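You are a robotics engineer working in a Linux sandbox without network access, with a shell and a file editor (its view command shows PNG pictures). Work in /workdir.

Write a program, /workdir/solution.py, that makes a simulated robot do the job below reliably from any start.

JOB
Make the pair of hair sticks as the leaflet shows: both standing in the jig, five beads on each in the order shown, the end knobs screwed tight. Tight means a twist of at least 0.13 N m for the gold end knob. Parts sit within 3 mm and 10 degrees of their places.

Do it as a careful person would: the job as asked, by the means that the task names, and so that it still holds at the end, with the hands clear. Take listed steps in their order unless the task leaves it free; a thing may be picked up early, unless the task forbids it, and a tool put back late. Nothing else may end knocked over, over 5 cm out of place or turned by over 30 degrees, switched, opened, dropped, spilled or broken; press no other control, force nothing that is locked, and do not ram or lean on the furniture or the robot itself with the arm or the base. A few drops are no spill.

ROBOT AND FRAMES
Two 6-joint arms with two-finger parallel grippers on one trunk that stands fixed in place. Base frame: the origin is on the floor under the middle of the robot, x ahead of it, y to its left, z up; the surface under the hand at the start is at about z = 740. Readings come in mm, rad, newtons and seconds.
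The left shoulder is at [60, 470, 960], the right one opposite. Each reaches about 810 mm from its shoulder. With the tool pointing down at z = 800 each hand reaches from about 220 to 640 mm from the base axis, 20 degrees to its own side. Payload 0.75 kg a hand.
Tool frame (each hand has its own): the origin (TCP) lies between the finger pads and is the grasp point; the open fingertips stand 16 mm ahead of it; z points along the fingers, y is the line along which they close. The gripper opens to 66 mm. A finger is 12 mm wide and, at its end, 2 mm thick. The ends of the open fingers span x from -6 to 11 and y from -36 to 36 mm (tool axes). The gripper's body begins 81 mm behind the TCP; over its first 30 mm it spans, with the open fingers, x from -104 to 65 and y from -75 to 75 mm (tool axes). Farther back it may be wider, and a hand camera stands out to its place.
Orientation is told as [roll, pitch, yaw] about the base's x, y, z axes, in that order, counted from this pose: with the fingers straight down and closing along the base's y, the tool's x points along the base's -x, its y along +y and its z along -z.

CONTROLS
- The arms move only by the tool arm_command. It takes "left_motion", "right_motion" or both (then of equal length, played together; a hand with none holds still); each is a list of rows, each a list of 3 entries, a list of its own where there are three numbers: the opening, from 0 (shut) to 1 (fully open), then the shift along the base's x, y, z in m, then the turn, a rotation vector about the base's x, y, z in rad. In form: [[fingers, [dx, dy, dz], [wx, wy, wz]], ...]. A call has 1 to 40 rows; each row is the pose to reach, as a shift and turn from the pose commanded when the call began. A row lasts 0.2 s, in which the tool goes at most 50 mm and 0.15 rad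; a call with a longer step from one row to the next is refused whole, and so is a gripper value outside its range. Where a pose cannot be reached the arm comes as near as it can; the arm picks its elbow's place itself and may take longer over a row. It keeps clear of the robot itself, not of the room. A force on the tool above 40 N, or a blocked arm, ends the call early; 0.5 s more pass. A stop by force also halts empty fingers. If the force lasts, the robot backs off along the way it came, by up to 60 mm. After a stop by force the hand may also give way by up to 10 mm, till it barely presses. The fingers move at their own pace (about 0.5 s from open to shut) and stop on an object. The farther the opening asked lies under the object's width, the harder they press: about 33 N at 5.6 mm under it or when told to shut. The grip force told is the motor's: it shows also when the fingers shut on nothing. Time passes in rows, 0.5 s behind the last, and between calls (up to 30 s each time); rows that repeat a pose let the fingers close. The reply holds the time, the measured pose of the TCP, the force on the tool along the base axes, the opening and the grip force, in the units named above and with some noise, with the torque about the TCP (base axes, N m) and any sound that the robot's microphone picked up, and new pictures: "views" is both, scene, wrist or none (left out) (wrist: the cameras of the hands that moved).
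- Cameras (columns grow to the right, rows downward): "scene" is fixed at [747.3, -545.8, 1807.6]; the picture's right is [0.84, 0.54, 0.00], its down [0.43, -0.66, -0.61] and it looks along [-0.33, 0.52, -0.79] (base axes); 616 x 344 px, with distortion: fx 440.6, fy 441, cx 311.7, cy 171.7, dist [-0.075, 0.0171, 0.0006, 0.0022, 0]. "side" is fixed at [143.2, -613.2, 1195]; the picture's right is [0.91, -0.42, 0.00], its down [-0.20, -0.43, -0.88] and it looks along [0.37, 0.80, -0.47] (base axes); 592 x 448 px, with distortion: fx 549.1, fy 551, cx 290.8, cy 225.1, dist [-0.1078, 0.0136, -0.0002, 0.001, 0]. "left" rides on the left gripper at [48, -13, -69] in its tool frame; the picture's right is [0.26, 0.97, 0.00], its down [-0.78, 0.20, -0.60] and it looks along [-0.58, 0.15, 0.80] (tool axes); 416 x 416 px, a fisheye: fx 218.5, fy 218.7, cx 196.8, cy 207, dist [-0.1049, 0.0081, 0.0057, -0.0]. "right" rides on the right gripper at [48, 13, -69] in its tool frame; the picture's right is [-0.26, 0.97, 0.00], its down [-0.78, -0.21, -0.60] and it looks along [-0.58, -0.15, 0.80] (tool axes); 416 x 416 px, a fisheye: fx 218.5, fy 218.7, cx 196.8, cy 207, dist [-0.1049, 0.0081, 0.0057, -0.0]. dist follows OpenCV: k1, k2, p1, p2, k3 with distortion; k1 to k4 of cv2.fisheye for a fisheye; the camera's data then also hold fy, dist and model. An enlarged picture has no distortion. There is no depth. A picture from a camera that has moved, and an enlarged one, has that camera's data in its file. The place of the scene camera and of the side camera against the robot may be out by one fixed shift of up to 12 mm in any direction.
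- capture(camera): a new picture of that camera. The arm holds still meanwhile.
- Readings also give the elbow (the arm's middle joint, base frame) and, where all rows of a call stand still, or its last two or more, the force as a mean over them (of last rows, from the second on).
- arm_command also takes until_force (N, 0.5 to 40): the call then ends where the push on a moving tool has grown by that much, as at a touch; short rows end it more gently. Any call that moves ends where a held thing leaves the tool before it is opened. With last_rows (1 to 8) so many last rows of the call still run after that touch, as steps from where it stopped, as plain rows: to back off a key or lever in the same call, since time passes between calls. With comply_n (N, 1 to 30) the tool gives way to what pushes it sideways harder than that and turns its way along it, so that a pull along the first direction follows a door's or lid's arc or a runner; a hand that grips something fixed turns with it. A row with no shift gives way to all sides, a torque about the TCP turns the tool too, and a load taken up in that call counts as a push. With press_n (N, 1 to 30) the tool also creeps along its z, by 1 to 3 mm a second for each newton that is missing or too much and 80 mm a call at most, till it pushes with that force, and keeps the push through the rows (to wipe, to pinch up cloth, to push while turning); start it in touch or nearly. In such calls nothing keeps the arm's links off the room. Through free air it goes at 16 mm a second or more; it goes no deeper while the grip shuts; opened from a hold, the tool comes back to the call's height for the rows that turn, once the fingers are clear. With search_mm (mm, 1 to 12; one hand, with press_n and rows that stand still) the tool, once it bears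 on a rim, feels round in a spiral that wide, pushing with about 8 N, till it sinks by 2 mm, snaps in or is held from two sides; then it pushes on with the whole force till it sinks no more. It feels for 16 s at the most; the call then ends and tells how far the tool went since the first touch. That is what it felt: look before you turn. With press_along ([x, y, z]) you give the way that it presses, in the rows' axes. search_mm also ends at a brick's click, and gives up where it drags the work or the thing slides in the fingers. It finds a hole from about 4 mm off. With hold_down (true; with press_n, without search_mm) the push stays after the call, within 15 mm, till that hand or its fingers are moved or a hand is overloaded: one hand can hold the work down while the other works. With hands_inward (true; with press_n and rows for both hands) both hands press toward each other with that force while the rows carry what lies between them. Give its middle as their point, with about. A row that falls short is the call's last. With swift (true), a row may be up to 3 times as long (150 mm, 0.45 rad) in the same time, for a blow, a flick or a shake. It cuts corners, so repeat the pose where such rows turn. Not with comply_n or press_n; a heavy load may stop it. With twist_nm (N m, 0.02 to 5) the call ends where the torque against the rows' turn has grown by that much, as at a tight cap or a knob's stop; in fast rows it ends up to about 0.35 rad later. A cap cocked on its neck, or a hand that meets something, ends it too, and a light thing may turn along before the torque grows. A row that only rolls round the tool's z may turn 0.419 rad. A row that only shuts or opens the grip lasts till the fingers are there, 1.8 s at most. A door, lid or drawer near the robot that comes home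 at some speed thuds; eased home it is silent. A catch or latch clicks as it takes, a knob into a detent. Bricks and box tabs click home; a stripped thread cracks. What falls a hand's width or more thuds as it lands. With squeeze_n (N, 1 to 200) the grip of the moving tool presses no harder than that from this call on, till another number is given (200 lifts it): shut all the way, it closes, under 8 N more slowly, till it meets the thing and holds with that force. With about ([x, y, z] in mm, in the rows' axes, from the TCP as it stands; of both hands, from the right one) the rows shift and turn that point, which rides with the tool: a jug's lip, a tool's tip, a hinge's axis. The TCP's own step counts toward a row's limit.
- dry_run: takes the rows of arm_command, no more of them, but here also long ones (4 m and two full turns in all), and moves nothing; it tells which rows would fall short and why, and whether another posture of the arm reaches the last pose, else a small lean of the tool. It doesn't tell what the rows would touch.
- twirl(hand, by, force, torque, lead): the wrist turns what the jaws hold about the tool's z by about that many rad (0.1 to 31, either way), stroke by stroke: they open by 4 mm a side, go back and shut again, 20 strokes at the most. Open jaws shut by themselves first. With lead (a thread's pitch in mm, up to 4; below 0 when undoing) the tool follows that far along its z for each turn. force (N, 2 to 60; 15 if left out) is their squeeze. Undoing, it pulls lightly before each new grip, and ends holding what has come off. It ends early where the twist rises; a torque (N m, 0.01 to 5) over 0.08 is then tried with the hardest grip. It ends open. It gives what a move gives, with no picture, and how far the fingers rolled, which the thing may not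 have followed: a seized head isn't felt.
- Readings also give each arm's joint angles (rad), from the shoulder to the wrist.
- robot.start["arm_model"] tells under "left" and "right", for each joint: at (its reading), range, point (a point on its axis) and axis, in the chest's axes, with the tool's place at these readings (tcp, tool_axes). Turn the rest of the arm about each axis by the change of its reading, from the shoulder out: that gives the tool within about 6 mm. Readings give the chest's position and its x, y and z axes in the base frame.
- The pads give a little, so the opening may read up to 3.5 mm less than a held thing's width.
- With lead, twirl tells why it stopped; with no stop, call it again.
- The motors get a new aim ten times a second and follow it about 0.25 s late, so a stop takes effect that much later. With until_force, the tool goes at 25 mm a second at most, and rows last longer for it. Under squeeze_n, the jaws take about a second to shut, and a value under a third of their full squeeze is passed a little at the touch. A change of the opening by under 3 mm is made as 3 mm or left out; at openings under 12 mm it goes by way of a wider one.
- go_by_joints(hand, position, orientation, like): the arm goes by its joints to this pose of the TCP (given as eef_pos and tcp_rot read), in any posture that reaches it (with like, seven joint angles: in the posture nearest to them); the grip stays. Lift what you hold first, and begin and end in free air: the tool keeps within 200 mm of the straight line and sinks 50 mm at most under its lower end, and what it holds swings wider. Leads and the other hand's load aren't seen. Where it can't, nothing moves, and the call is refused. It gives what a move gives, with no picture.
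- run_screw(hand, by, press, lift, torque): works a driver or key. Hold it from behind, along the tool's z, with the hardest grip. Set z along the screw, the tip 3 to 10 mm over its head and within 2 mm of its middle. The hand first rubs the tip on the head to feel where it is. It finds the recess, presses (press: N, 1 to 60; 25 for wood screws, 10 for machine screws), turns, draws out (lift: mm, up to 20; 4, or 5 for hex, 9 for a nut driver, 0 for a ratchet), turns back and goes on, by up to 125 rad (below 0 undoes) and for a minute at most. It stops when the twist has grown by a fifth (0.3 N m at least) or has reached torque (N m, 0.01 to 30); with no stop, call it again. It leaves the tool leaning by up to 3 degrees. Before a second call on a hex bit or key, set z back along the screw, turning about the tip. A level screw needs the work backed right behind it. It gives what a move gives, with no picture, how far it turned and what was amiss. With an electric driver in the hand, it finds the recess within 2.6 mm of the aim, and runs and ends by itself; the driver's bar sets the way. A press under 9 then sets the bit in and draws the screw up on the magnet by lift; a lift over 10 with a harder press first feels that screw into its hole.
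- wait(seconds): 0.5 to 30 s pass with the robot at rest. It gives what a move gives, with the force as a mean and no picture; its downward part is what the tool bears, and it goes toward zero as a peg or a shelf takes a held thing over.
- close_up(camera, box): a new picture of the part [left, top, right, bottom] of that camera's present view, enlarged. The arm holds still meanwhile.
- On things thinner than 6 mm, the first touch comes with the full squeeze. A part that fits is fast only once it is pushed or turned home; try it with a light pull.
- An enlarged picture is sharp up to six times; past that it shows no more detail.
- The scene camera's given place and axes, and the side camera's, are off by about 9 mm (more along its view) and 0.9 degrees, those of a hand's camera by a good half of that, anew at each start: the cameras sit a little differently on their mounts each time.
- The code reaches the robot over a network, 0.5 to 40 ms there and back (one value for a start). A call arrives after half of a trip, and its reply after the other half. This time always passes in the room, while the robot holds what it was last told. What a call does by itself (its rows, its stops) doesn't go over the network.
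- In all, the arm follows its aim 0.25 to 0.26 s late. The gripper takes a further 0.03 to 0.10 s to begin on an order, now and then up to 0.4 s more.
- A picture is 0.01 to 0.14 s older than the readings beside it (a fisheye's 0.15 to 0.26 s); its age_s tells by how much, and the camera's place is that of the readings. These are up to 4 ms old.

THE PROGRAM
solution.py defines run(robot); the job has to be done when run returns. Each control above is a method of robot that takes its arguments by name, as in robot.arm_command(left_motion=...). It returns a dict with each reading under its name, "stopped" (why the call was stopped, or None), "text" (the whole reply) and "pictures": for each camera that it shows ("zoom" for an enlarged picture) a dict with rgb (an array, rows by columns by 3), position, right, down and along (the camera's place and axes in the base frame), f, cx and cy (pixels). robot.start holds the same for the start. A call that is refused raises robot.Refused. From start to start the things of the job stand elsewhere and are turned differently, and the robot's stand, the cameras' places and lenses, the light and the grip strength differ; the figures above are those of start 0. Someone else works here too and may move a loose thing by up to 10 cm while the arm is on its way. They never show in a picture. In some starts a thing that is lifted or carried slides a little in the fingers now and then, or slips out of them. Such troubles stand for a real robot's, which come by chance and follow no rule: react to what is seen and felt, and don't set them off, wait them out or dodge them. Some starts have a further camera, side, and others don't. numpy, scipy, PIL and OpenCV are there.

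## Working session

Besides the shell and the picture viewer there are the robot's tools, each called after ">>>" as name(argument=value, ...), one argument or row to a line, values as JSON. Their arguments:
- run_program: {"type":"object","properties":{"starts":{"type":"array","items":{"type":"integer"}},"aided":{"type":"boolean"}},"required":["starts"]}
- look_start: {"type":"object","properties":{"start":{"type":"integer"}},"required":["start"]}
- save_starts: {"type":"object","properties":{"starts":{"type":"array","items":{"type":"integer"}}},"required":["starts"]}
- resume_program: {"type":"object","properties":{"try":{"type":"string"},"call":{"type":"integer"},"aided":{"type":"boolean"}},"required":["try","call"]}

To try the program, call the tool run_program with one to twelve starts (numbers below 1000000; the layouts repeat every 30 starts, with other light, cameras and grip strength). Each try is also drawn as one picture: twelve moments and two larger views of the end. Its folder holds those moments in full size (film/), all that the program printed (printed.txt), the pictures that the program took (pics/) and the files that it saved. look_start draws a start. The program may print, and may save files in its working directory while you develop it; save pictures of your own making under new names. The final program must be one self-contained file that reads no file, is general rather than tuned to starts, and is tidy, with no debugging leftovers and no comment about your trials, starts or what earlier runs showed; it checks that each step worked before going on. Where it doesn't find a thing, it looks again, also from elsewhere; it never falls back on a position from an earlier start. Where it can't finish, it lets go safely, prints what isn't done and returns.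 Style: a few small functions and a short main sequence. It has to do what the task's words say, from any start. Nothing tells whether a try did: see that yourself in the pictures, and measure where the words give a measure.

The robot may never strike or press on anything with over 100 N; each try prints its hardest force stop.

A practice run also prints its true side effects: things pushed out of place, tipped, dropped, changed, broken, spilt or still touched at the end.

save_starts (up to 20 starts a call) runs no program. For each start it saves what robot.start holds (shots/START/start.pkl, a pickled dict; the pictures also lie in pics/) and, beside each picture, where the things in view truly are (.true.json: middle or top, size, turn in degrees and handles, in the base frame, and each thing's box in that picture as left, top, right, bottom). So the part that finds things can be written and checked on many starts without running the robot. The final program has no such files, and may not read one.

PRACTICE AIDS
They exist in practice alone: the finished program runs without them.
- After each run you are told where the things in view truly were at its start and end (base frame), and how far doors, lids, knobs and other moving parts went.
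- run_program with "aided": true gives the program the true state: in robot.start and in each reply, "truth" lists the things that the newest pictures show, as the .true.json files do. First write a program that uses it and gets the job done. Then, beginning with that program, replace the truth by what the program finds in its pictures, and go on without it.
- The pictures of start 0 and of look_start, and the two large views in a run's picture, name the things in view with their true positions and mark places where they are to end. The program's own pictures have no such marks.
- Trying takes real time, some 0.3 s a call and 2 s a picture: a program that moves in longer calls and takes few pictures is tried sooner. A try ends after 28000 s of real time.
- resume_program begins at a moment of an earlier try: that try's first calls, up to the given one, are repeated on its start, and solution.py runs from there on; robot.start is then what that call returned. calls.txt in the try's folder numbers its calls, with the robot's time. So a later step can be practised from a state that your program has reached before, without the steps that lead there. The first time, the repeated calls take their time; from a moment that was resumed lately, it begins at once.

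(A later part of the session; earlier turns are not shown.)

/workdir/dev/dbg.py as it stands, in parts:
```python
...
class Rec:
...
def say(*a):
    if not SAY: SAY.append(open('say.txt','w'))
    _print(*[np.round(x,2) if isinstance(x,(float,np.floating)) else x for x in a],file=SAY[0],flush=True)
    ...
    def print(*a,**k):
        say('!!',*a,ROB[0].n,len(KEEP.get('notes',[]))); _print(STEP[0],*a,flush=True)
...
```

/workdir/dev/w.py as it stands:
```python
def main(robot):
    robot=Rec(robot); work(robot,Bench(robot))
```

```bash
cd /workdir; cat > tmp/t39.py <<'E'
import re,glob,numpy as np
np.set_printoptions(precision=3,suppress=True,linewidth=200)
for r in sorted(glob.glob('runs/044_start*')+glob.glob('runs/056*')):
    t=open(r+'/say.txt').read()
    for k in (14,15):
        if f'=== {k} ' not in t: continue
        seg=t[t.index(f'=== {k} '):]; seg=seg[:seg.index('===',5)] if '===' in seg[5:] else seg
        S=[l.split() for l in seg.split('\n') if l.startswith('stroke')]
        free=[float(w[4]) for w in S[:12] if w[5]=='False']; slip=[float(w[4]) for w in S if w[1]!='0.08' and w[5]=='False']; stop=[float(w[4]) for w in S if w[1]!='0.08' and w[5]=='True']
        if S: print(r[5:],k,'free %.3f+-%.3f'%(np.mean(free),np.std(free)),'slip',slip[:5],'stop',stop[:5])
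E
python3 tmp/t39.py
```

```text
044_start105 14 free 0.008+-0.081 slip [0.0, 0.04, 0.11, 0.12, 0.07] stop [0.07]
044_start106 14 free -0.005+-0.032 slip [0.09] stop [0.08, 0.09, 0.04]
044_start106 15 free 0.034+-0.047 slip [0.05, 0.05, 0.07, 0.02, 0.05] stop [0.05, 0.09, 0.09, 0.08, 0.06]
044_start107 14 free -0.017+-0.032 slip [] stop [0.03, 0.06, 0.09, 0.09]
044_start107 15 free 0.029+-0.036 slip [0.15, 0.12] stop [0.02, 0.01]
044_start108 14 free 0.025+-0.034 slip [0.15, 0.22, 0.16, 0.2] stop []
044_start108 15 free 0.022+-0.048 slip [0.15] stop [0.04, 0.03, 0.06]
044_start110 14 free 0.002+-0.030 slip [] stop [0.07, 0.02, 0.01, 0.03]
044_start110 15 free 0.006+-0.058 slip [0.13, 0.06, 0.06, 0.15, 0.13] stop [0.05, 0.03, 0.08, 0.02, 0.09]
044_start111 14 free -0.008+-0.042 slip [0.18, 0.19, 0.15] stop [0.13]
044_start111 15 free -0.013+-0.027 slip [0.11, 0.15] stop [-0.03, 0.03]
044_start112 14 free 0.016+-0.053 slip [] stop [0.07, 0.05, 0.06, 0.04]
044_start112 15 free 0.027+-0.036 slip [] stop [0.0, 0.03, 0.03, 0.03]
044_start113 14 free 0.031+-0.076 slip [0.14, 0.14, 0.05] stop [0.06]
044_start113 15 free 0.043+-0.028 slip [0.22, 0.17, 0.11, 0.19] stop []
044_start123 14 free 0.018+-0.044 slip [0.14, 0.16, 0.14, 0.1] stop []
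044_start123 15 free 0.007+-0.051 slip [0.13, 0.19, 0.1, 0.16] stop []
044_start95 14 free 0.018+-0.062 slip [0.08, 0.08, 0.15, 0.14, 0.11] stop [0.07, 0.05, 0.0, 0.1, 0.09]
056_start105 14 free 0.048+-0.081 slip [0.19, 0.19] stop [0.06, 0.07]
056_start105 15 free -0.003+-0.024 slip [0.14] stop [0.06, 0.05, 0.05]
```

```bash
cd /workdir; wc -l dev/core.py dev/vision.py dev/job.py dev/dbg.py dev/w.py; cat dev/core.py
```

```text
  461 dev/core.py
  195 dev/vision.py
  916 dev/job.py
   97 dev/dbg.py
    2 dev/w.py
 1671 total
import itertools
from collections import namedtuple
from contextlib import suppress

import cv2
import numpy as np
from scipy.optimize import least_squares
from scipy.spatial.transform import Rotation

# Lengths are in mm and angles in rad, in the base frame unless said otherwise.
X, Y, Z = np.eye(3)
TABLE = 740.0
FINGERTIP = 16.0            # from the TCP to the ends of the fingers
FULL_OPENING = 66.0
WRIST_REACH = 601.0         # from the shoulder to the wrist, with the elbow still bent a little
FIELD_OF_VIEW = 1.08         # from the axis of a hand camera to the rim of its picture
FRICTION = np.array([2.2, 4.0, 7.5, 2.7, 4.0, 3.3]) / 1000   # how far each joint trails its aim
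SHOULDER_FRICTION, SHOULDER_DROOP = 33e-6, 58e-6             # for each mm that the hand is held out
# Boxes round the fingers (three, which widen with the opening), their rail, the camera, the bracket and the wrist.
HAND = np.array([[(-10, -8, 0), (10, 8, 16)], [(-19, -20, -22), (19, 20, 0)], [(-28, -30, -75), (28, 30, -22)],
                 [(-32, -78, -100), (32, 78, -73)], [(20, -28, -95), (66, 28, -62)],
                 [(-112, -26, -138), (-30, 26, -90)], [(-45, -45, -230), (45, 45, -98)]], float)
FINGERS = np.array([[-Y, Y]] * 3 + [[0 * Y, 0 * Y]] * 4)
BOX_GRID = np.array(list(itertools.product(np.linspace(0, 1, 5), repeat=3)))[:, None]
SHELF = np.array([126.0, 0.0, -112.0])      # from a shoulder to the upper front edge of the shelf that bears the arms
TRIM_STEP = np.repeat([4.0, 0.02], 3)


class Trouble(Exception):
    """A step has not worked."""


# ---------------------------------------------------------------- geometry

def unit(v):
    v = np.asarray(v, float)
    return v / np.linalg.norm(v, axis=-1, keepdims=True)


def length(v):
    return float(np.linalg.norm(v))


def turn(vector):
    return cv2.Rodrigues(np.asarray(vector, float))[0]


def turn_between(start, end):
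    return Rotation.from_matrix(end @ start.T).as_rotvec()


def aligning(start, end):
    """The least turn that takes one direction to another."""
    return Rotation.align_vectors([end], [start])[0].as_matrix()


def between(start, end, step, angle):
    """Evenly spaced poses from one pose to another, the first left out."""
    shift, swing = end[0] - start[0], turn_between(start[1], end[1])
    count = int(max(length(shift) / step, length(swing) / angle)) + 1
    return [(start[0] + shift * share, turn(swing * share) @ start[1]) for share in np.arange(1, count + 1) / count]


def nearest_rotation(matrix):
    u, _, vt = np.linalg.svd(matrix)
    return u @ vt


def level(heading):
    return np.array([np.cos(heading), np.sin(heading), 0.0])


def wrapped(angle):
    return (angle + np.pi) % (2 * np.pi) - np.pi


def heading_of(v):
    return float(np.arctan2(v[1], v[0]))


def attitude(heading, lean=0.0):
    """Tool axes with the fingers down, leaning towards the heading, and the camera behind them."""
    return turn(Z * heading) @ turn(-Y * lean) @ np.diag([-1.0, 1.0, -1.0])


class View:
    """A picture, with the true places of its camera and of the tool that carries it."""

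    def __init__(self, picture, tool, mount):
        self.picture, self.rgb, self.tool = picture, picture["rgb"], tool
        self.origin, self.axes = tool[0] + tool[1] @ mount[0], tool[1] @ mount[1]
        self.focal = np.array([picture["f"], picture.get("fy", picture["f"])])
        self.middle = np.array([picture["cx"], picture["cy"]])
        self.fisheye = picture["dist"] if picture.get("model") == "fisheye" else None

    def bend(self, angle):
        return 1 + sum(k * angle ** (2 * i + 2) for i, k in enumerate(self.fisheye))

    def project(self, points):
        local = (np.asarray(points, float) - self.origin) @ self.axes
        across, along = local[..., :2], local[..., 2:]
        if self.fisheye is None:
            return across / np.maximum(along, 1e-3) * self.focal + self.middle
        radius = np.linalg.norm(across, axis=-1, keepdims=True) + 1e-9
        angle = np.minimum(np.arctan2(radius, along), 1.7)
        return across / radius * angle * self.bend(angle) * self.focal + self.middle

    def rays(self, pixels):
        across = (np.asarray(pixels, float) - self.middle) / self.focal
        radius = np.linalg.norm(across, axis=-1, keepdims=True) + 1e-9
        angle = np.arctan(radius)
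        if self.fisheye is not None:
            for _ in range(20):
                angle = radius / self.bend(angle)
        return np.concatenate([across / radius * np.sin(angle), np.cos(angle)], -1) @ self.axes.T

    def scale(self, point):
        """Pixels to the mm at a point."""
        return np.linalg.norm(self.project(point + np.eye(3)) - self.project(point), 2)

    def shows(self, points, margin=0):
        pixels = self.project(points)
        inside = np.all((pixels > margin) & (pixels < np.array(self.rgb.shape[1::-1]) - 1 - margin), axis=-1)
        return inside & (unit(points - self.origin) @ self.axes[:, 2] > np.cos(FIELD_OF_VIEW))

    def at_height(self, pixels, z):
        rays = self.rays(pixels)
        return self.origin + rays * (z - self.origin[2]) / rays[..., 2:]

    def to_tool(self, points):
        return (points - self.tool[0]) @ self.tool[1]

    def from_tool(self, points):
        return self.tool[0] + points @ self.tool[1].T


def triangulate(sights):
    """The point nearest to the rays of all (view, pixel) pairs."""
    across = [np.eye(3) - np.outer(ray, ray) for ray in (view.rays(pixel) for view, pixel in sights)]
    point = np.linalg.solve(sum(across), sum(a @ view.origin for a, (view, _) in zip(across, sights)))
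    if max(length(a @ unit(point - view.origin)) for a, (view, _) in zip(across, sights)) > 0.012:
        raise Trouble("the pictures do not agree")
    return point


# ---------------------------------------------------------------- arms

class Arm:
    """One arm, moved in true poses: the offsets and the friction of its joints are allowed for."""

    JOINTS = [0, 1, 3, 4, 5, 6]

    def __init__(self, robot, side):
        self.robot, self.side = robot, side
        start, model = robot.start, robot.start["arm_model"][side]
        chest, origin = np.array(start["chest axes"]).T, np.array(start["chest position"])
        self.zero, self.limits, points, axes = (
            np.array(model[key])[self.JOINTS] for key in ("at", "range", "point", "axis"))
        self.points, self.axes = origin + points @ chest.T, unit(axes @ chest.T)
        self.home = origin + chest @ model["tcp"], nearest_rotation(chest @ np.array(model["tool_axes"]).T)
        self.shoulder = self.points[1]
        self.hand_length = length(self.home[0] - self.points[4])
        self.offsets = np.zeros(6)      # true joint angles less the readings
        self.trim = np.zeros(6)         # shift and turn that the aim needs beyond friction and droop
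        self.shift = np.zeros(3)        # from the arm's own reckoning to the frame that both arms share
        self.lens = start["pictures"][side]
        self.camera_shift = np.zeros(3)
        self.take(start)
        self.aim = self.aim_for(self.joints, 0.6 * np.eye(6)[1])
        self.opening, self.taken_at = self.width, None
        position, axes = self.forward(self.joints)
        self.told_mount = self.mount = (
            (self.lens["position"] - position) @ axes, axes.T @ self.camera_axes(self.lens))

    def take(self, reply):
        """Notes a reply; the coarse joint readings are refined by the tool's reading."""
        self.reply = reply
        rough = np.array(reply[self.side + "_joint angles"])[self.JOINTS]
        position, axes, jacobian, _ = self.chain(rough)
        read = Rotation.from_euler("xyz", reply[self.side + "_tcp_rot"]).as_matrix() @ attitude(0)
        miss = np.r_[reply[self.side + "_eef_pos"] + self.shift - position, turn_between(axes, read)]
        weights = np.repeat([0.005, 0.4], 3)
        self.joints = rough + np.linalg.lstsq(np.vstack([jacobian * weights[:, None], np.eye(6)]),
                                              np.r_[miss * weights, np.zeros(6)], rcond=None)[0]
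        self.width = reply[self.side + "_gripper_width"]
        self.force = np.array(reply[self.side + "_wrist_force"])
        return reply

    def chain(self, joints):
        """The tool's position and axes, its Jacobian, and a point on each joint."""
        rotation, shift, axes, points = np.eye(3), self.shift, [], []
        for axis, point, angle in zip(self.axes, self.points, joints - self.zero):
            axes.append(rotation @ axis)
            points.append(rotation @ point + shift)
            step = turn(axis * angle)
            rotation, shift = rotation @ step, shift + rotation @ (point - step @ point)
        position = rotation @ self.home[0] + shift
        return position, rotation @ self.home[1], np.c_[np.cross(axes, position - points), axes].T, points

    def forward(self, joints):
        return self.chain(joints)[:2]

    def inverse(self, position, rotation, near):
        joints = np.array(near, float)
        for _ in range(60):
            at, axes, jacobian, _ = self.chain(joints)
            step = np.linalg.lstsq(jacobian, np.r_[position - at, turn_between(axes, rotation)], rcond=None)[0]
            joints += step * min(1.0, 0.2 / (abs(step).max() + 1e-12))
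            if abs(step).max() < 1e-6:
                return joints
        raise Trouble(f"the {self.side} arm cannot reach {np.round(position)}")

    @property
    def pose(self):
        return self.forward(self.joints + self.offsets)

    @property
    def position(self):
        return self.pose[0]

    @property
    def rotation(self):
        return self.pose[1]

    def displace(self, shift):
        self.shift, self.aim = self.shift + shift, (self.aim[0] + shift, self.aim[1])

    def heading_to(self, point):
        return heading_of(point - self.shoulder)

    def reaches(self, position, rotation, margin=0.0):
        wrist = position - self.hand_length * rotation[:, 2]
        return 200 < length(wrist - self.shoulder) < WRIST_REACH - margin

    def aim_for(self, joints, ways):
        """The pose to command so that joints that turn these ways come to these readings."""
        position, axes = self.forward(joints)
        lever = length((position - 120 * axes[:, 2] - self.shoulder)[:2])
        lead = ways * FRICTION
        lead[1] += lever * (ways[1] * SHOULDER_FRICTION - SHOULDER_DROOP)
        position, axes = self.forward(joints + lead)
        return position + self.trim[:3], turn(self.trim[3:]) @ axes

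    def send(self, aims, **options):
        """Plays one row for each aim, and more where a step would be too long."""
        steps = []
        for aim in aims:
            steps += between(steps[-1] if steps else self.aim, aim, 45.0, 0.14)
        for first in range(0, len(steps), 40):
            rows = [[min(1.0, self.opening / FULL_OPENING), ((position - self.aim[0]) / 1000).tolist(),
                     turn_between(self.aim[1], axes).tolist()] for position, axes in steps[first:first + 40]]
            self.take(self.robot.arm_command(**{self.side + "_motion": rows}, **options))
            self.aim = steps[first:first + 40][-1]
            if self.reply["stopped"] or "out of reach" in self.reply["text"]:
                self.aim = self.aim_for(self.joints, np.zeros(6))
                if "torque" in str(self.reply["stopped"]):
                    return
                raise Trouble(f"the {self.side} arm was stopped: {self.reply['stopped'] or 'out of reach'}")

    def follow(self, path, learn=0.5, **options):
        """Leads the joints along a path of true angles, then eases off so that they stay there."""
        path, aims, ways = np.array(path) - self.offsets, [], np.zeros(6)
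        for last, joints in zip([self.joints, *path], path):
            ways = np.clip(ways + (joints - last) / 0.001, -1, 1)
            aims.append(self.aim_for(joints, ways))
        self.send(aims + [aims[-1]] * 2 + [self.aim_for(path[-1], np.zeros(6))] * 3, **options)
        (wanted, wanted_axes), (position, axes) = self.forward(path[-1]), self.forward(self.joints)
        self.trim += learn * np.clip(np.r_[wanted - position, turn_between(axes, wanted_axes)],
                                     -TRIM_STEP, TRIM_STEP)

    def route(self, poses, step):
        """Joint angles along straight lines from here through the poses."""
        path = [self.joints + self.offsets]
        for start, end in zip([self.pose, *poses], poses):
            for position, axes in between(start, end, step, min(0.12, step / 100)):
                path.append(self.inverse(position, axes, path[-1]))
        if not self.within_limits(np.array(path[1:])):
            raise Trouble(f"the way of the {self.side} arm passes a joint's stop")
        return path[1:]

    def posture(self, position, rotation, play=0.0):
        """The joint angles for a pose, with the elbow up, the wrist bent and some mm of play; None if there are none."""
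        if not self.reaches(position, rotation, 7.0 + play):
            return None
        outward = self.heading_to(position)
        roll = wrapped(heading_of(rotation[:, 1]) - np.pi / 2 - outward)
        try:
            joints = self.inverse(position, rotation, [-outward, 0.4, 1.6, 0, 1.1, roll])
            if joints[4] < 0:
                joints = self.inverse(position, rotation, joints * [1, 1, 1, 1, -1, 1] + [0, 0, 0, np.pi, 0, np.pi])
        except Trouble:
            return None
        joints = wrapped(joints)
        margin = 0.06 + play / 100
        return joints if joints[4] > 0.1 + margin and abs(joints[3]) < 2.1 - margin and self.within_limits(joints, margin) else None

    def within_limits(self, joints, margin=0.03):
        return bool(np.all((self.limits[:, 0] + margin < joints) & (joints < self.limits[:, 1] - margin)))

    def clearance(self, joints, opening, obstacles):
        """The least distance from the hand and the forearm to the shelf and to some balls (x, y, z, radius)."""
        position, axes, _, (_, _, elbow, _, wrist, _) = self.chain(joints)
        local = (obstacles[:, :3] - position) @ axes
        boxes = HAND + FINGERS * opening / 2
        gaps = np.linalg.norm(local[:, None] - np.clip(local[:, None], boxes[:, 0], boxes[:, 1]), axis=-1).min(axis=1)
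        share = np.clip((obstacles[:, :3] - wrist) @ (elbow - wrist) / length(elbow - wrist) ** 2, 0, 1)
        forearm = np.linalg.norm(obstacles[:, :3] - wrist - share[:, None] * (elbow - wrist), axis=1) - 45
        hand = position + (boxes[:, 0] + BOX_GRID * (boxes[:, 1] - boxes[:, 0])) @ axes.T
        shelf = (hand - self.shoulder - SHELF)[..., ::2].max(axis=-1).min()
        return float(np.min(np.minimum(gaps, forearm) - obstacles[:, 3], initial=shelf))

    def travel(self, position, rotation, obstacles):
        """Goes to a pose in free air by the joints, over or in front of the obstacles where they are in the way."""
        here, goal, opening = self.joints + self.offsets, self.posture(position, rotation), max(self.width, self.opening)
        if goal is None:
            raise Trouble(f"the {self.side} arm cannot reach {np.round(position)}")
        needed = min(13.0, self.clearance(here, opening, obstacles), max(3.0, self.clearance(goal, opening, obstacles))) - 1
        for height, back in itertools.product((TABLE + 65, TABLE + 160, TABLE + 245), (0, 90, 180)):
            ends = [(np.r_[place[:2], max(place[2], height)], axes) for place, axes in (self.pose, (position, rotation))]
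            vias = [ends[0], *((place - back * X, axes) for place, axes in ends), ends[1], (position, rotation)]
            stops = [here] + [joints for joints in (self.posture(*via) for via in vias) if joints is not None]
            path = np.vstack([np.linspace(a, b, int(abs(b - a).max() / 0.06 + 1.9))[1:] for a, b in zip(stops, stops[1:])]
                             + [stops[-1]])
            if all(self.clearance(joints, opening, obstacles) > needed and
                   self.forward(joints)[0][2] > min(self.position[2], position[2], TABLE + 65) - 8 for joints in path):
                return self.follow(path)
        raise Trouble(f"the {self.side} arm finds no free way to {np.round(position)}")

    def move(self, *poses, step=30.0, **options):
        self.follow(self.route(poses, step), **options)

    def approach(self, position, rotation, within=0.7, run_up=12 * Z, tries=5):
        """Comes to a pose from a little way off, over again until it lies on the line of the run-up."""
        for attempt in range(tries):
            self.move((position + run_up, rotation), learn=0.0)
            self.move((position, rotation), step=3.0, learn=1 / (1.3 + attempt))
            miss = self.position - position
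            if length(np.cross(miss, unit(run_up))) < within and abs(miss @ unit(run_up)) < 2.5 * within:
                return

    def dip(self, depth):
        """Lowers the hand by the shoulder alone; at the shoulder's height that is straight down, and it does not veer."""
        joints, lever = self.joints + self.offsets, length(self.position - self.shoulder)
        self.follow([joints + np.eye(6)[1] * part / lever for part in np.linspace(0, depth, int(depth) + 1)[1:]], learn=0.0)

    def grip(self, opening, **options):
        self.opening = max(0.0, opening)
        self.send([self.aim] * 3, **options)

    @staticmethod
    def camera_axes(picture):
        return nearest_rotation(np.array([picture["right"], picture["down"], picture["along"]]).T)

    def joints_in(self, picture, near):
        """The joint readings that a picture was taken with."""
        axes = self.camera_axes(picture) @ self.told_mount[1].T
        return self.inverse(picture["position"] + self.shift - self.camera_shift - axes @ self.told_mount[0], axes, near)

    def view_of(self, picture, joints):
        return View(picture, self.forward(joints + self.offsets), self.mount)

    def look(self):
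        picture = self.robot.capture(camera=self.side)["pictures"][self.side]
        return self.view_of(picture, self.joints_in(picture, self.joints))

    def look_closely(self, point, radius):
        """An enlarged picture of what lies within the radius of a point."""
        wide = self.view_of(self.lens, self.joints)
        middle = wide.project(point)
        half = max(12.0, radius / length(point - wide.origin) * wide.focal[0])
        size = np.array(wide.rgb.shape[1::-1])
        low = np.clip(middle - half, 0, size - 2 * half)
        picture = self.robot.close_up(camera=self.side, box=[int(v) for v in (*low, *(low + 2 * half))])["pictures"]["zoom"]
        return self.view_of(picture, self.joints_in(picture, self.joints))


# ---------------------------------------------------------------- calibration

def steady_picture(views):
    """What all views of a hand camera share: the dark fingers on a light ground."""
    return np.percentile([cv2.cvtColor(view.rgb, cv2.COLOR_RGB2GRAY) for view in views], 85, axis=0)


def matched_rays(views, facing):
    """Rows (view, view, ray, ray) for features seen twice, found in pictures redrawn to face one way."""
    steady = steady_picture(views)
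    scenery = cv2.erode(np.uint8(steady > 0.5 * np.percentile(steady, 80)), np.ones((9, 9)))
    grid = np.stack([*np.meshgrid(*[np.arange(-450, 450) / 360] * 2), np.ones((900, 900))], -1) @ facing.T
    sift, features = cv2.SIFT_create(2000, contrastThreshold=0.015, enable_precise_upscale=True), []
    for view in views:
        pixels = view.project(view.origin + grid).astype(np.float32)
        grey = cv2.remap(cv2.cvtColor(view.rgb, cv2.COLOR_RGB2GRAY), pixels, None, cv2.INTER_CUBIC)
        points = sift.detect(grey, cv2.remap(scenery, pixels, None, cv2.INTER_NEAREST))
        points = list({point.pt: point for point in points}.values())
        for point in points:
            point.angle = 0.0
        if len(points) > 10:
            points, looks = sift.compute(grey, points)
            rays = unit([[(p.pt[0] - 450) / 360, (p.pt[1] - 450) / 360, 1] for p in points])
            features.append((views.index(view), rays @ facing.T @ view.axes, looks))
    return [(i, j, *rays_i[best.queryIdx], *rays_j[best.trainIdx])
            for (i, rays_i, looks_i), (j, rays_j, looks_j) in itertools.combinations(features, 2)
            for best, second in cv2.BFMatcher().knnMatch(looks_i, looks_j, k=2)
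            if best.distance < 0.7 * second.distance]


def fit_offsets(arm, shots):
    """Fits the joints' offsets and the camera's mount so that all shots (picture, joints) agree."""
    views = [arm.view_of(*shot) for shot in shots]
    pairs = np.reshape(matched_rays(views, attitude(0)) + matched_rays(views, attitude(0, 1.2)), (-1, 8))
    pairs = pairs[np.sum(pairs[:, 2:5] * pairs[:, 5:], axis=1) < np.cos(0.02)]
    first, second = pairs[:, :2].astype(int).T
    spread = np.r_[1e-4, 0.002, 0.002, 0.06, 0.06, 0.06, [5.0] * 3, [0.008] * 3]

    def gaps(values):
        values = values * spread
        arm.offsets = values[:6]
        arm.mount = arm.told_mount[0] + values[6:9], turn(values[9:]) @ arm.told_mount[1]
        views = [arm.view_of(*shot) for shot in shots]
        origins, axes = np.array([v.origin for v in views]), np.array([v.axes for v in views])
        a = np.einsum("nij,nj->ni", axes[first], pairs[:, 2:5])
        b = np.einsum("nij,nj->ni", axes[second], pairs[:, 5:])
        base = unit(origins[second] - origins[first])
        return np.sum(np.cross(a, b) * base, 1) / np.sqrt(np.sum(np.cross(a, base) ** 2 + np.cross(b, base) ** 2, 1))

    def misfit(values, scale):
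        misses = gaps(values) / scale
        return np.r_[np.sign(misses) * np.sqrt(np.log1p(misses ** 2)), 4 * values]

    values = np.zeros(12)
    for scale in (0.02, 0.005, 0.0015):
        values = least_squares(misfit, values, args=(scale,), max_nfev=25).x
    return int(np.sum(abs(gaps(values)) < 0.002))


def survey(arm):
    """Takes a picture at each station; returns the shots (picture, joints)."""
    pictures, joints = [], []
    for pose in stations(arm):
        arm.move(pose)
        pictures.append(arm.look().picture)
        joints.append(arm.joints)
    poses = [arm.forward(j) for j in joints]
    fit = np.linalg.lstsq(np.vstack([np.c_[axes, np.eye(3)] for _, axes in poses]),
                          np.hstack([p["position"] - at for p, (at, _) in zip(pictures, poses)]), rcond=None)[0]
    arm.told_mount = arm.mount = (
        fit[:3], nearest_rotation(sum(axes.T @ arm.camera_axes(p) for p, (_, axes) in zip(pictures, poses))))
    arm.camera_shift = fit[3:]
    return [(picture, arm.joints_in(picture, near)) for picture, near in zip(pictures, joints)]


def stations(arm):
    """Poses high over the table, turned and tilted every way, on the arm's own side."""
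    side = np.sign(arm.shoulder[1])
    table = [(330, 330, 950, 0.0, 0.0, 0.0), (400, 380, 900, -0.7, 0.1, 0.3), (430, 300, 900, -1.4, -0.2, 0.0),
             (330, 260, 910, -0.9, 0.5, -0.3), (420, 220, 920, 0.5, 0.1, 0.35), (380, 150, 900, 0.0, 0.6, 0.0),
             (440, 90, 950, -0.6, 0.3, 0.0), (350, 80, 930, -1.5, 0.0, 0.25), (350, 90, 900, -0.7, 0.5, 0.2),
             (330, 130, 970, -0.3, -0.3, -0.2), (400, 130, 900, 0.4, 0.0, 0.0), (300, 200, 900, 0.1, 0.2, -0.35),
             (420, 200, 980, -0.4, 0.6, 0.3), (370, 250, 930, -0.5, 0.0, 0.0)]
    return [(np.array([x, side * y, z]), attitude(side * heading, lean) @ turn(X * side * roll))
            for x, y, z, heading, lean, roll in table]
```

```bash
cd /workdir; cat dev/vision.py
```

```text
# ---------------------------------------------------------------- outlines

def lathe(profile, sides=36):
    """Points on a body of revolution about z, from its (height, radius) pairs."""
    return np.array([radius * level(angle) + height * Z for height, radius in profile
                     for angle in np.arange(sides) * 2 * np.pi / sides])


def slab(profile):
    """The corners of a body with oblong sections along z, from its (height, thickness, width) triples."""
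    return np.array([(x * thickness / 2, y * width / 2, height)
                     for height, thickness, width in profile for x in (-1, 1) for y in (-1, 1)])


def outline(view, parts):
    """Points on the outline of some convex parts, and its outward normals in the picture."""
    facing = aligning(Z, sum(unit(part - view.origin).mean(0) for part in parts))

    def flat(points):
        local = (points - view.origin) @ facing
        return np.float32(local[:, :2] / local[:, 2:] * view.focal[0])

    hulls = [cv2.convexHull(flat(part), returnPoints=False)[:, 0] for part in parts]
    rings = [part[np.r_[hull, hull[0]]] for part, hull in zip(parts, hulls)]
    points, normals = [], []
    for ring in rings:
        run = np.r_[0, np.cumsum(np.linalg.norm(np.diff(unit(ring - view.origin), axis=0), axis=1))] * view.focal[0]
        rim, next_to = (np.column_stack([np.interp(np.arange(0.5, run[-1], 3.0) - back, run, ring[:, k])
                                         for k in range(3)]) for back in (0.0, 0.3))
        free = view.shows(rim, 4)
        for other in rings:
            if other is not ring:
                contour = flat(other)
                free[free] = [cv2.pointPolygonTest(contour, p, True) < -1 for p in flat(rim[free]).tolist()]
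        points.append(rim[free])
        normals.append(unit(view.project(rim[free]) - view.project(next_to[free])) @ [[0, -1], [1, 0]])
    return np.vstack(points), np.vstack(normals)


def colours(rgb):
    """The logarithms of brightness, of red to green and of blue to green."""
    red, green, blue = np.moveaxis(np.log(np.float32(rgb) + 20), -1, 0)
    return np.stack([(red + green + blue) / 3, red - green, blue - green], axis=-1)


def slopes(view, blur):
    """The gradients of a picture's colours against its grain, as an array (row, column, channel, xy)."""
    layers = colours(cv2.GaussianBlur(np.float32(view.rgb), (0, 0), blur))
    grain = 0.005 + 0.5 * np.exp(-layers[..., :1, None])
    return np.stack(np.gradient(layers, axis=(1, 0)), axis=-1) * blur / grain


def edge_strength(across, tint):
    """How much the colour changes outwards: in any way, or by losing the given tint."""
    return np.linalg.norm(across * (0.75, 1, 1), axis=-1) if tint is None else np.maximum(0, -across @ tint)


def likely_shifts(view, pixels, normals, reach, tint):
    """The shifts in pixels, within reach, at which an outline agrees with the picture's edges, the best first."""
    field = slopes(view, 3.0)
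    field = field / (np.linalg.norm(field, axis=(2, 3), keepdims=True) + (2.5 if tint is None else 8.0))
    field = np.pad(field, [(reach, reach), (reach, reach), (0, 0), (0, 0)])
    score = sum(edge_strength(field[row:row + 2 * reach + 1:2, column:column + 2 * reach + 1:2] @ normal, tint)
                ** (2 if tint is None else 1) for (column, row), normal in zip(np.rint(pixels).astype(int), normals))
    return [np.array(at[::-1]) * 2 - reach for at in peaks(score, -1.0, 5)]


def nearest_edges(field, pixels, normals, reach, tint):
    """How far along each normal the clearest edge lies, and how clear it is (0 to 1)."""
    steps = np.arange(-2 * reach, 2 * reach + 0.1, 0.25)
    places = np.float32(pixels[:, None] + steps[:, None] * normals[:, None])
    strength = edge_strength(sum(cv2.remap(field[..., k].copy(), places, None, cv2.INTER_CUBIC)
                                 * normals[:, None, None, k] for k in range(2)), tint)
    edges = strength * (strength >= np.roll(strength, 1, 1)) * (strength >= np.roll(strength, -1, 1))
    edges[:, [0, -1]] = 0
    clear = edges ** 2 / (edges ** 2 + 4)
    best = np.argmax(clear * np.exp(-0.5 * (steps / reach) ** 2), axis=1)
    return np.column_stack([steps[best], clear[np.arange(len(best)), best]])


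def fit_outline(view, parts, pose, reach, spread, tilt=0.0, within=np.inf, tint=None, marks=(), tries=1):
    """Fits convex parts to a picture's edges, from a guess at their pose that may be reach mm off.

    spread (mm along x, y, z) and tilt (rad about them) say how firmly the guess is held; only the
    outline within so many mm of the parts' origin counts. Returns the pose and the share found.
    """
    def placed(values):
        return pose[0] + values[:3] * spread, turn(values[3:] * tilt) @ pose[1]

    def rim(values, group):
        position, axes = placed(values)
        points, normals = outline(view, [position + part @ axes.T for part in group])
        near = np.linalg.norm(points - position, axis=1) < within
        return (points[near] - position) @ axes, view.project(points[near]), normals[near]

    def misses(values, own, pixels, normals, gaps):
        position, axes = placed(values)
        return np.sum((view.project(position + own @ axes.T) - pixels) * normals, axis=1) - gaps

    def drawn(values, edges, weights, soft):
        return least_squares(lambda v: np.r_[weights * soft * np.arctan(misses(v, *edges) / soft) / 3, v], values).x

    def refined(values):
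        for search in (max(5.0, 0.8 * scale), max(3.0, 0.4 * scale), 3.0, 2.0):
            rims = [(rim(values, parts), tint)] + [(rim(values, [mark]), None) for mark in marks]
            if min(len(own) for (own, _, _), _ in rims) < 4:
                return pose, 0.0
            gaps, clear = np.vstack([nearest_edges(field, *points[1:], search, shade) for points, shade in rims]).T
            edges = *map(np.vstack, zip(*(points for points, _ in rims))), gaps
            values = drawn(values, edges, clear, search / 2)
        return placed(values), float(np.mean(clear / (1 + (misses(values, *edges) / (1.3 + 0.1 * scale)) ** 4)))

    field, scale, first = slopes(view, 1.2), view.scale(pose[0]), rim(np.zeros(6), parts)
    if len(first[0]) < 4:
        return pose, 0.0
    return best_fit(refined(drawn(np.zeros(6), (*first, first[2] @ shift), 1.0, 50.0))
                    for shift in likely_shifts(view, *first[1:], int(reach * scale), tint)[:tries])


def best_fit(fits):
    return max(fits, key=lambda fit: fit[1])


# ---------------------------------------------------------------- maps

MAP_STEP = 1.5
MAP = np.stack(np.meshgrid(np.arange(120, 760, MAP_STEP), np.arange(-480, 600, MAP_STEP), [0.0], indexing="ij"),
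               axis=-1)[:, :, 0]


def plan_of(view, height):
    """The colours of a picture, redrawn as a map of the plane at that height; dark where it shows nothing."""
    points = MAP + height * Z
    seen = view.shows(points) & (unit(view.origin - points)[..., 2] > 0.55)
    return colours(cv2.remap(view.rgb, np.float32(view.project(points)), None, cv2.INTER_LINEAR) * seen[..., None])


def mean_around(plan, radius):
    steps = np.arange(-int(radius / MAP_STEP), int(radius / MAP_STEP) + 1) * MAP_STEP
    disc = np.float32(np.hypot(*np.meshgrid(steps, steps)) <= radius)
    return cv2.filter2D(plan, -1, disc / disc.sum())


def shifted(plan, offset):
    """The map as it is at that offset from each place."""
    return np.roll(plan, -np.rint(offset[:2] / MAP_STEP).astype(int), (0, 1))


def peaks(score, least, window=15):
    """The indices of a map's peaks, highest first."""
    tops = np.argwhere((score >= cv2.dilate(score, np.ones((window, window)))) & (score > least))
    return sorted(map(tuple, tops), key=lambda at: -score[at])


def spots(view, height, radius, least=0.08):
    """(place, colour, colour around it) of the patches that differ from their ground on every side, clearest first."""
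    plan = plan_of(view, height)
    inside, near = mean_around(plan, 0.75 * radius), mean_around(plan, 0.4 * radius)
    around = np.array([shifted(near, (radius + 7) * level(angle)) for angle in np.arange(12) * np.pi / 6])
    ground = np.median(around, axis=0)
    away = (inside - ground) / (np.linalg.norm(inside - ground, axis=-1, keepdims=True) + 1e-3)
    contrast = mean_around(np.sum((inside - around) * away, axis=-1).min(axis=0), 0.4 * radius)
    return [(MAP[at] + height * Z, inside[at], ground[at]) for at in peaks(contrast, least)]


def has_hue(colour, hue, leeway):
    """Whether a colour has about this hue; the hue None stands for white or grey."""
    if hue is None:
        return length(colour[1:]) < 0.8 * leeway
    return length(colour[1:]) > 0.2 and unit(colour[1:]) @ level(hue)[:2] > np.cos(leeway)


def colour_at(view, place, radius):
    """The usual colour within the radius of a place."""
    size = max(3, int(1.4 * radius * view.scale(place)))
    patch = cv2.getRectSubPix(view.rgb, (size, size), tuple(view.project(place)))
    return np.median(colours(patch), axis=(0, 1))


def spill(view, parts, colour):
    """The share of a thin band outside some parts' outline that is nearer to their colour than to the ground's."""
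    points, normals = outline(view, parts)
    if len(points) == 0:
        return 1.0
    pixels = view.project(points) + np.array([1.0, 7.0])[:, None, None] * view.scale(points[0]) * normals
    band, ground = colours(cv2.remap(view.rgb, np.float32(pixels), None, cv2.INTER_LINEAR, borderMode=cv2.BORDER_REPLICATE))
    to_thing, to_ground = (np.linalg.norm((band - other) * (0.3, 1, 1), axis=1) for other in (colour, np.median(ground, axis=0)))
    return float(np.mean(to_thing < 1.5 * to_ground))


def tint_of(hue):
    """Weights on the colours that set a thing of this hue off from grey, from wood and from shadows."""
    return None if hue is None else np.r_[0.1, level(hue)[:2]]
```

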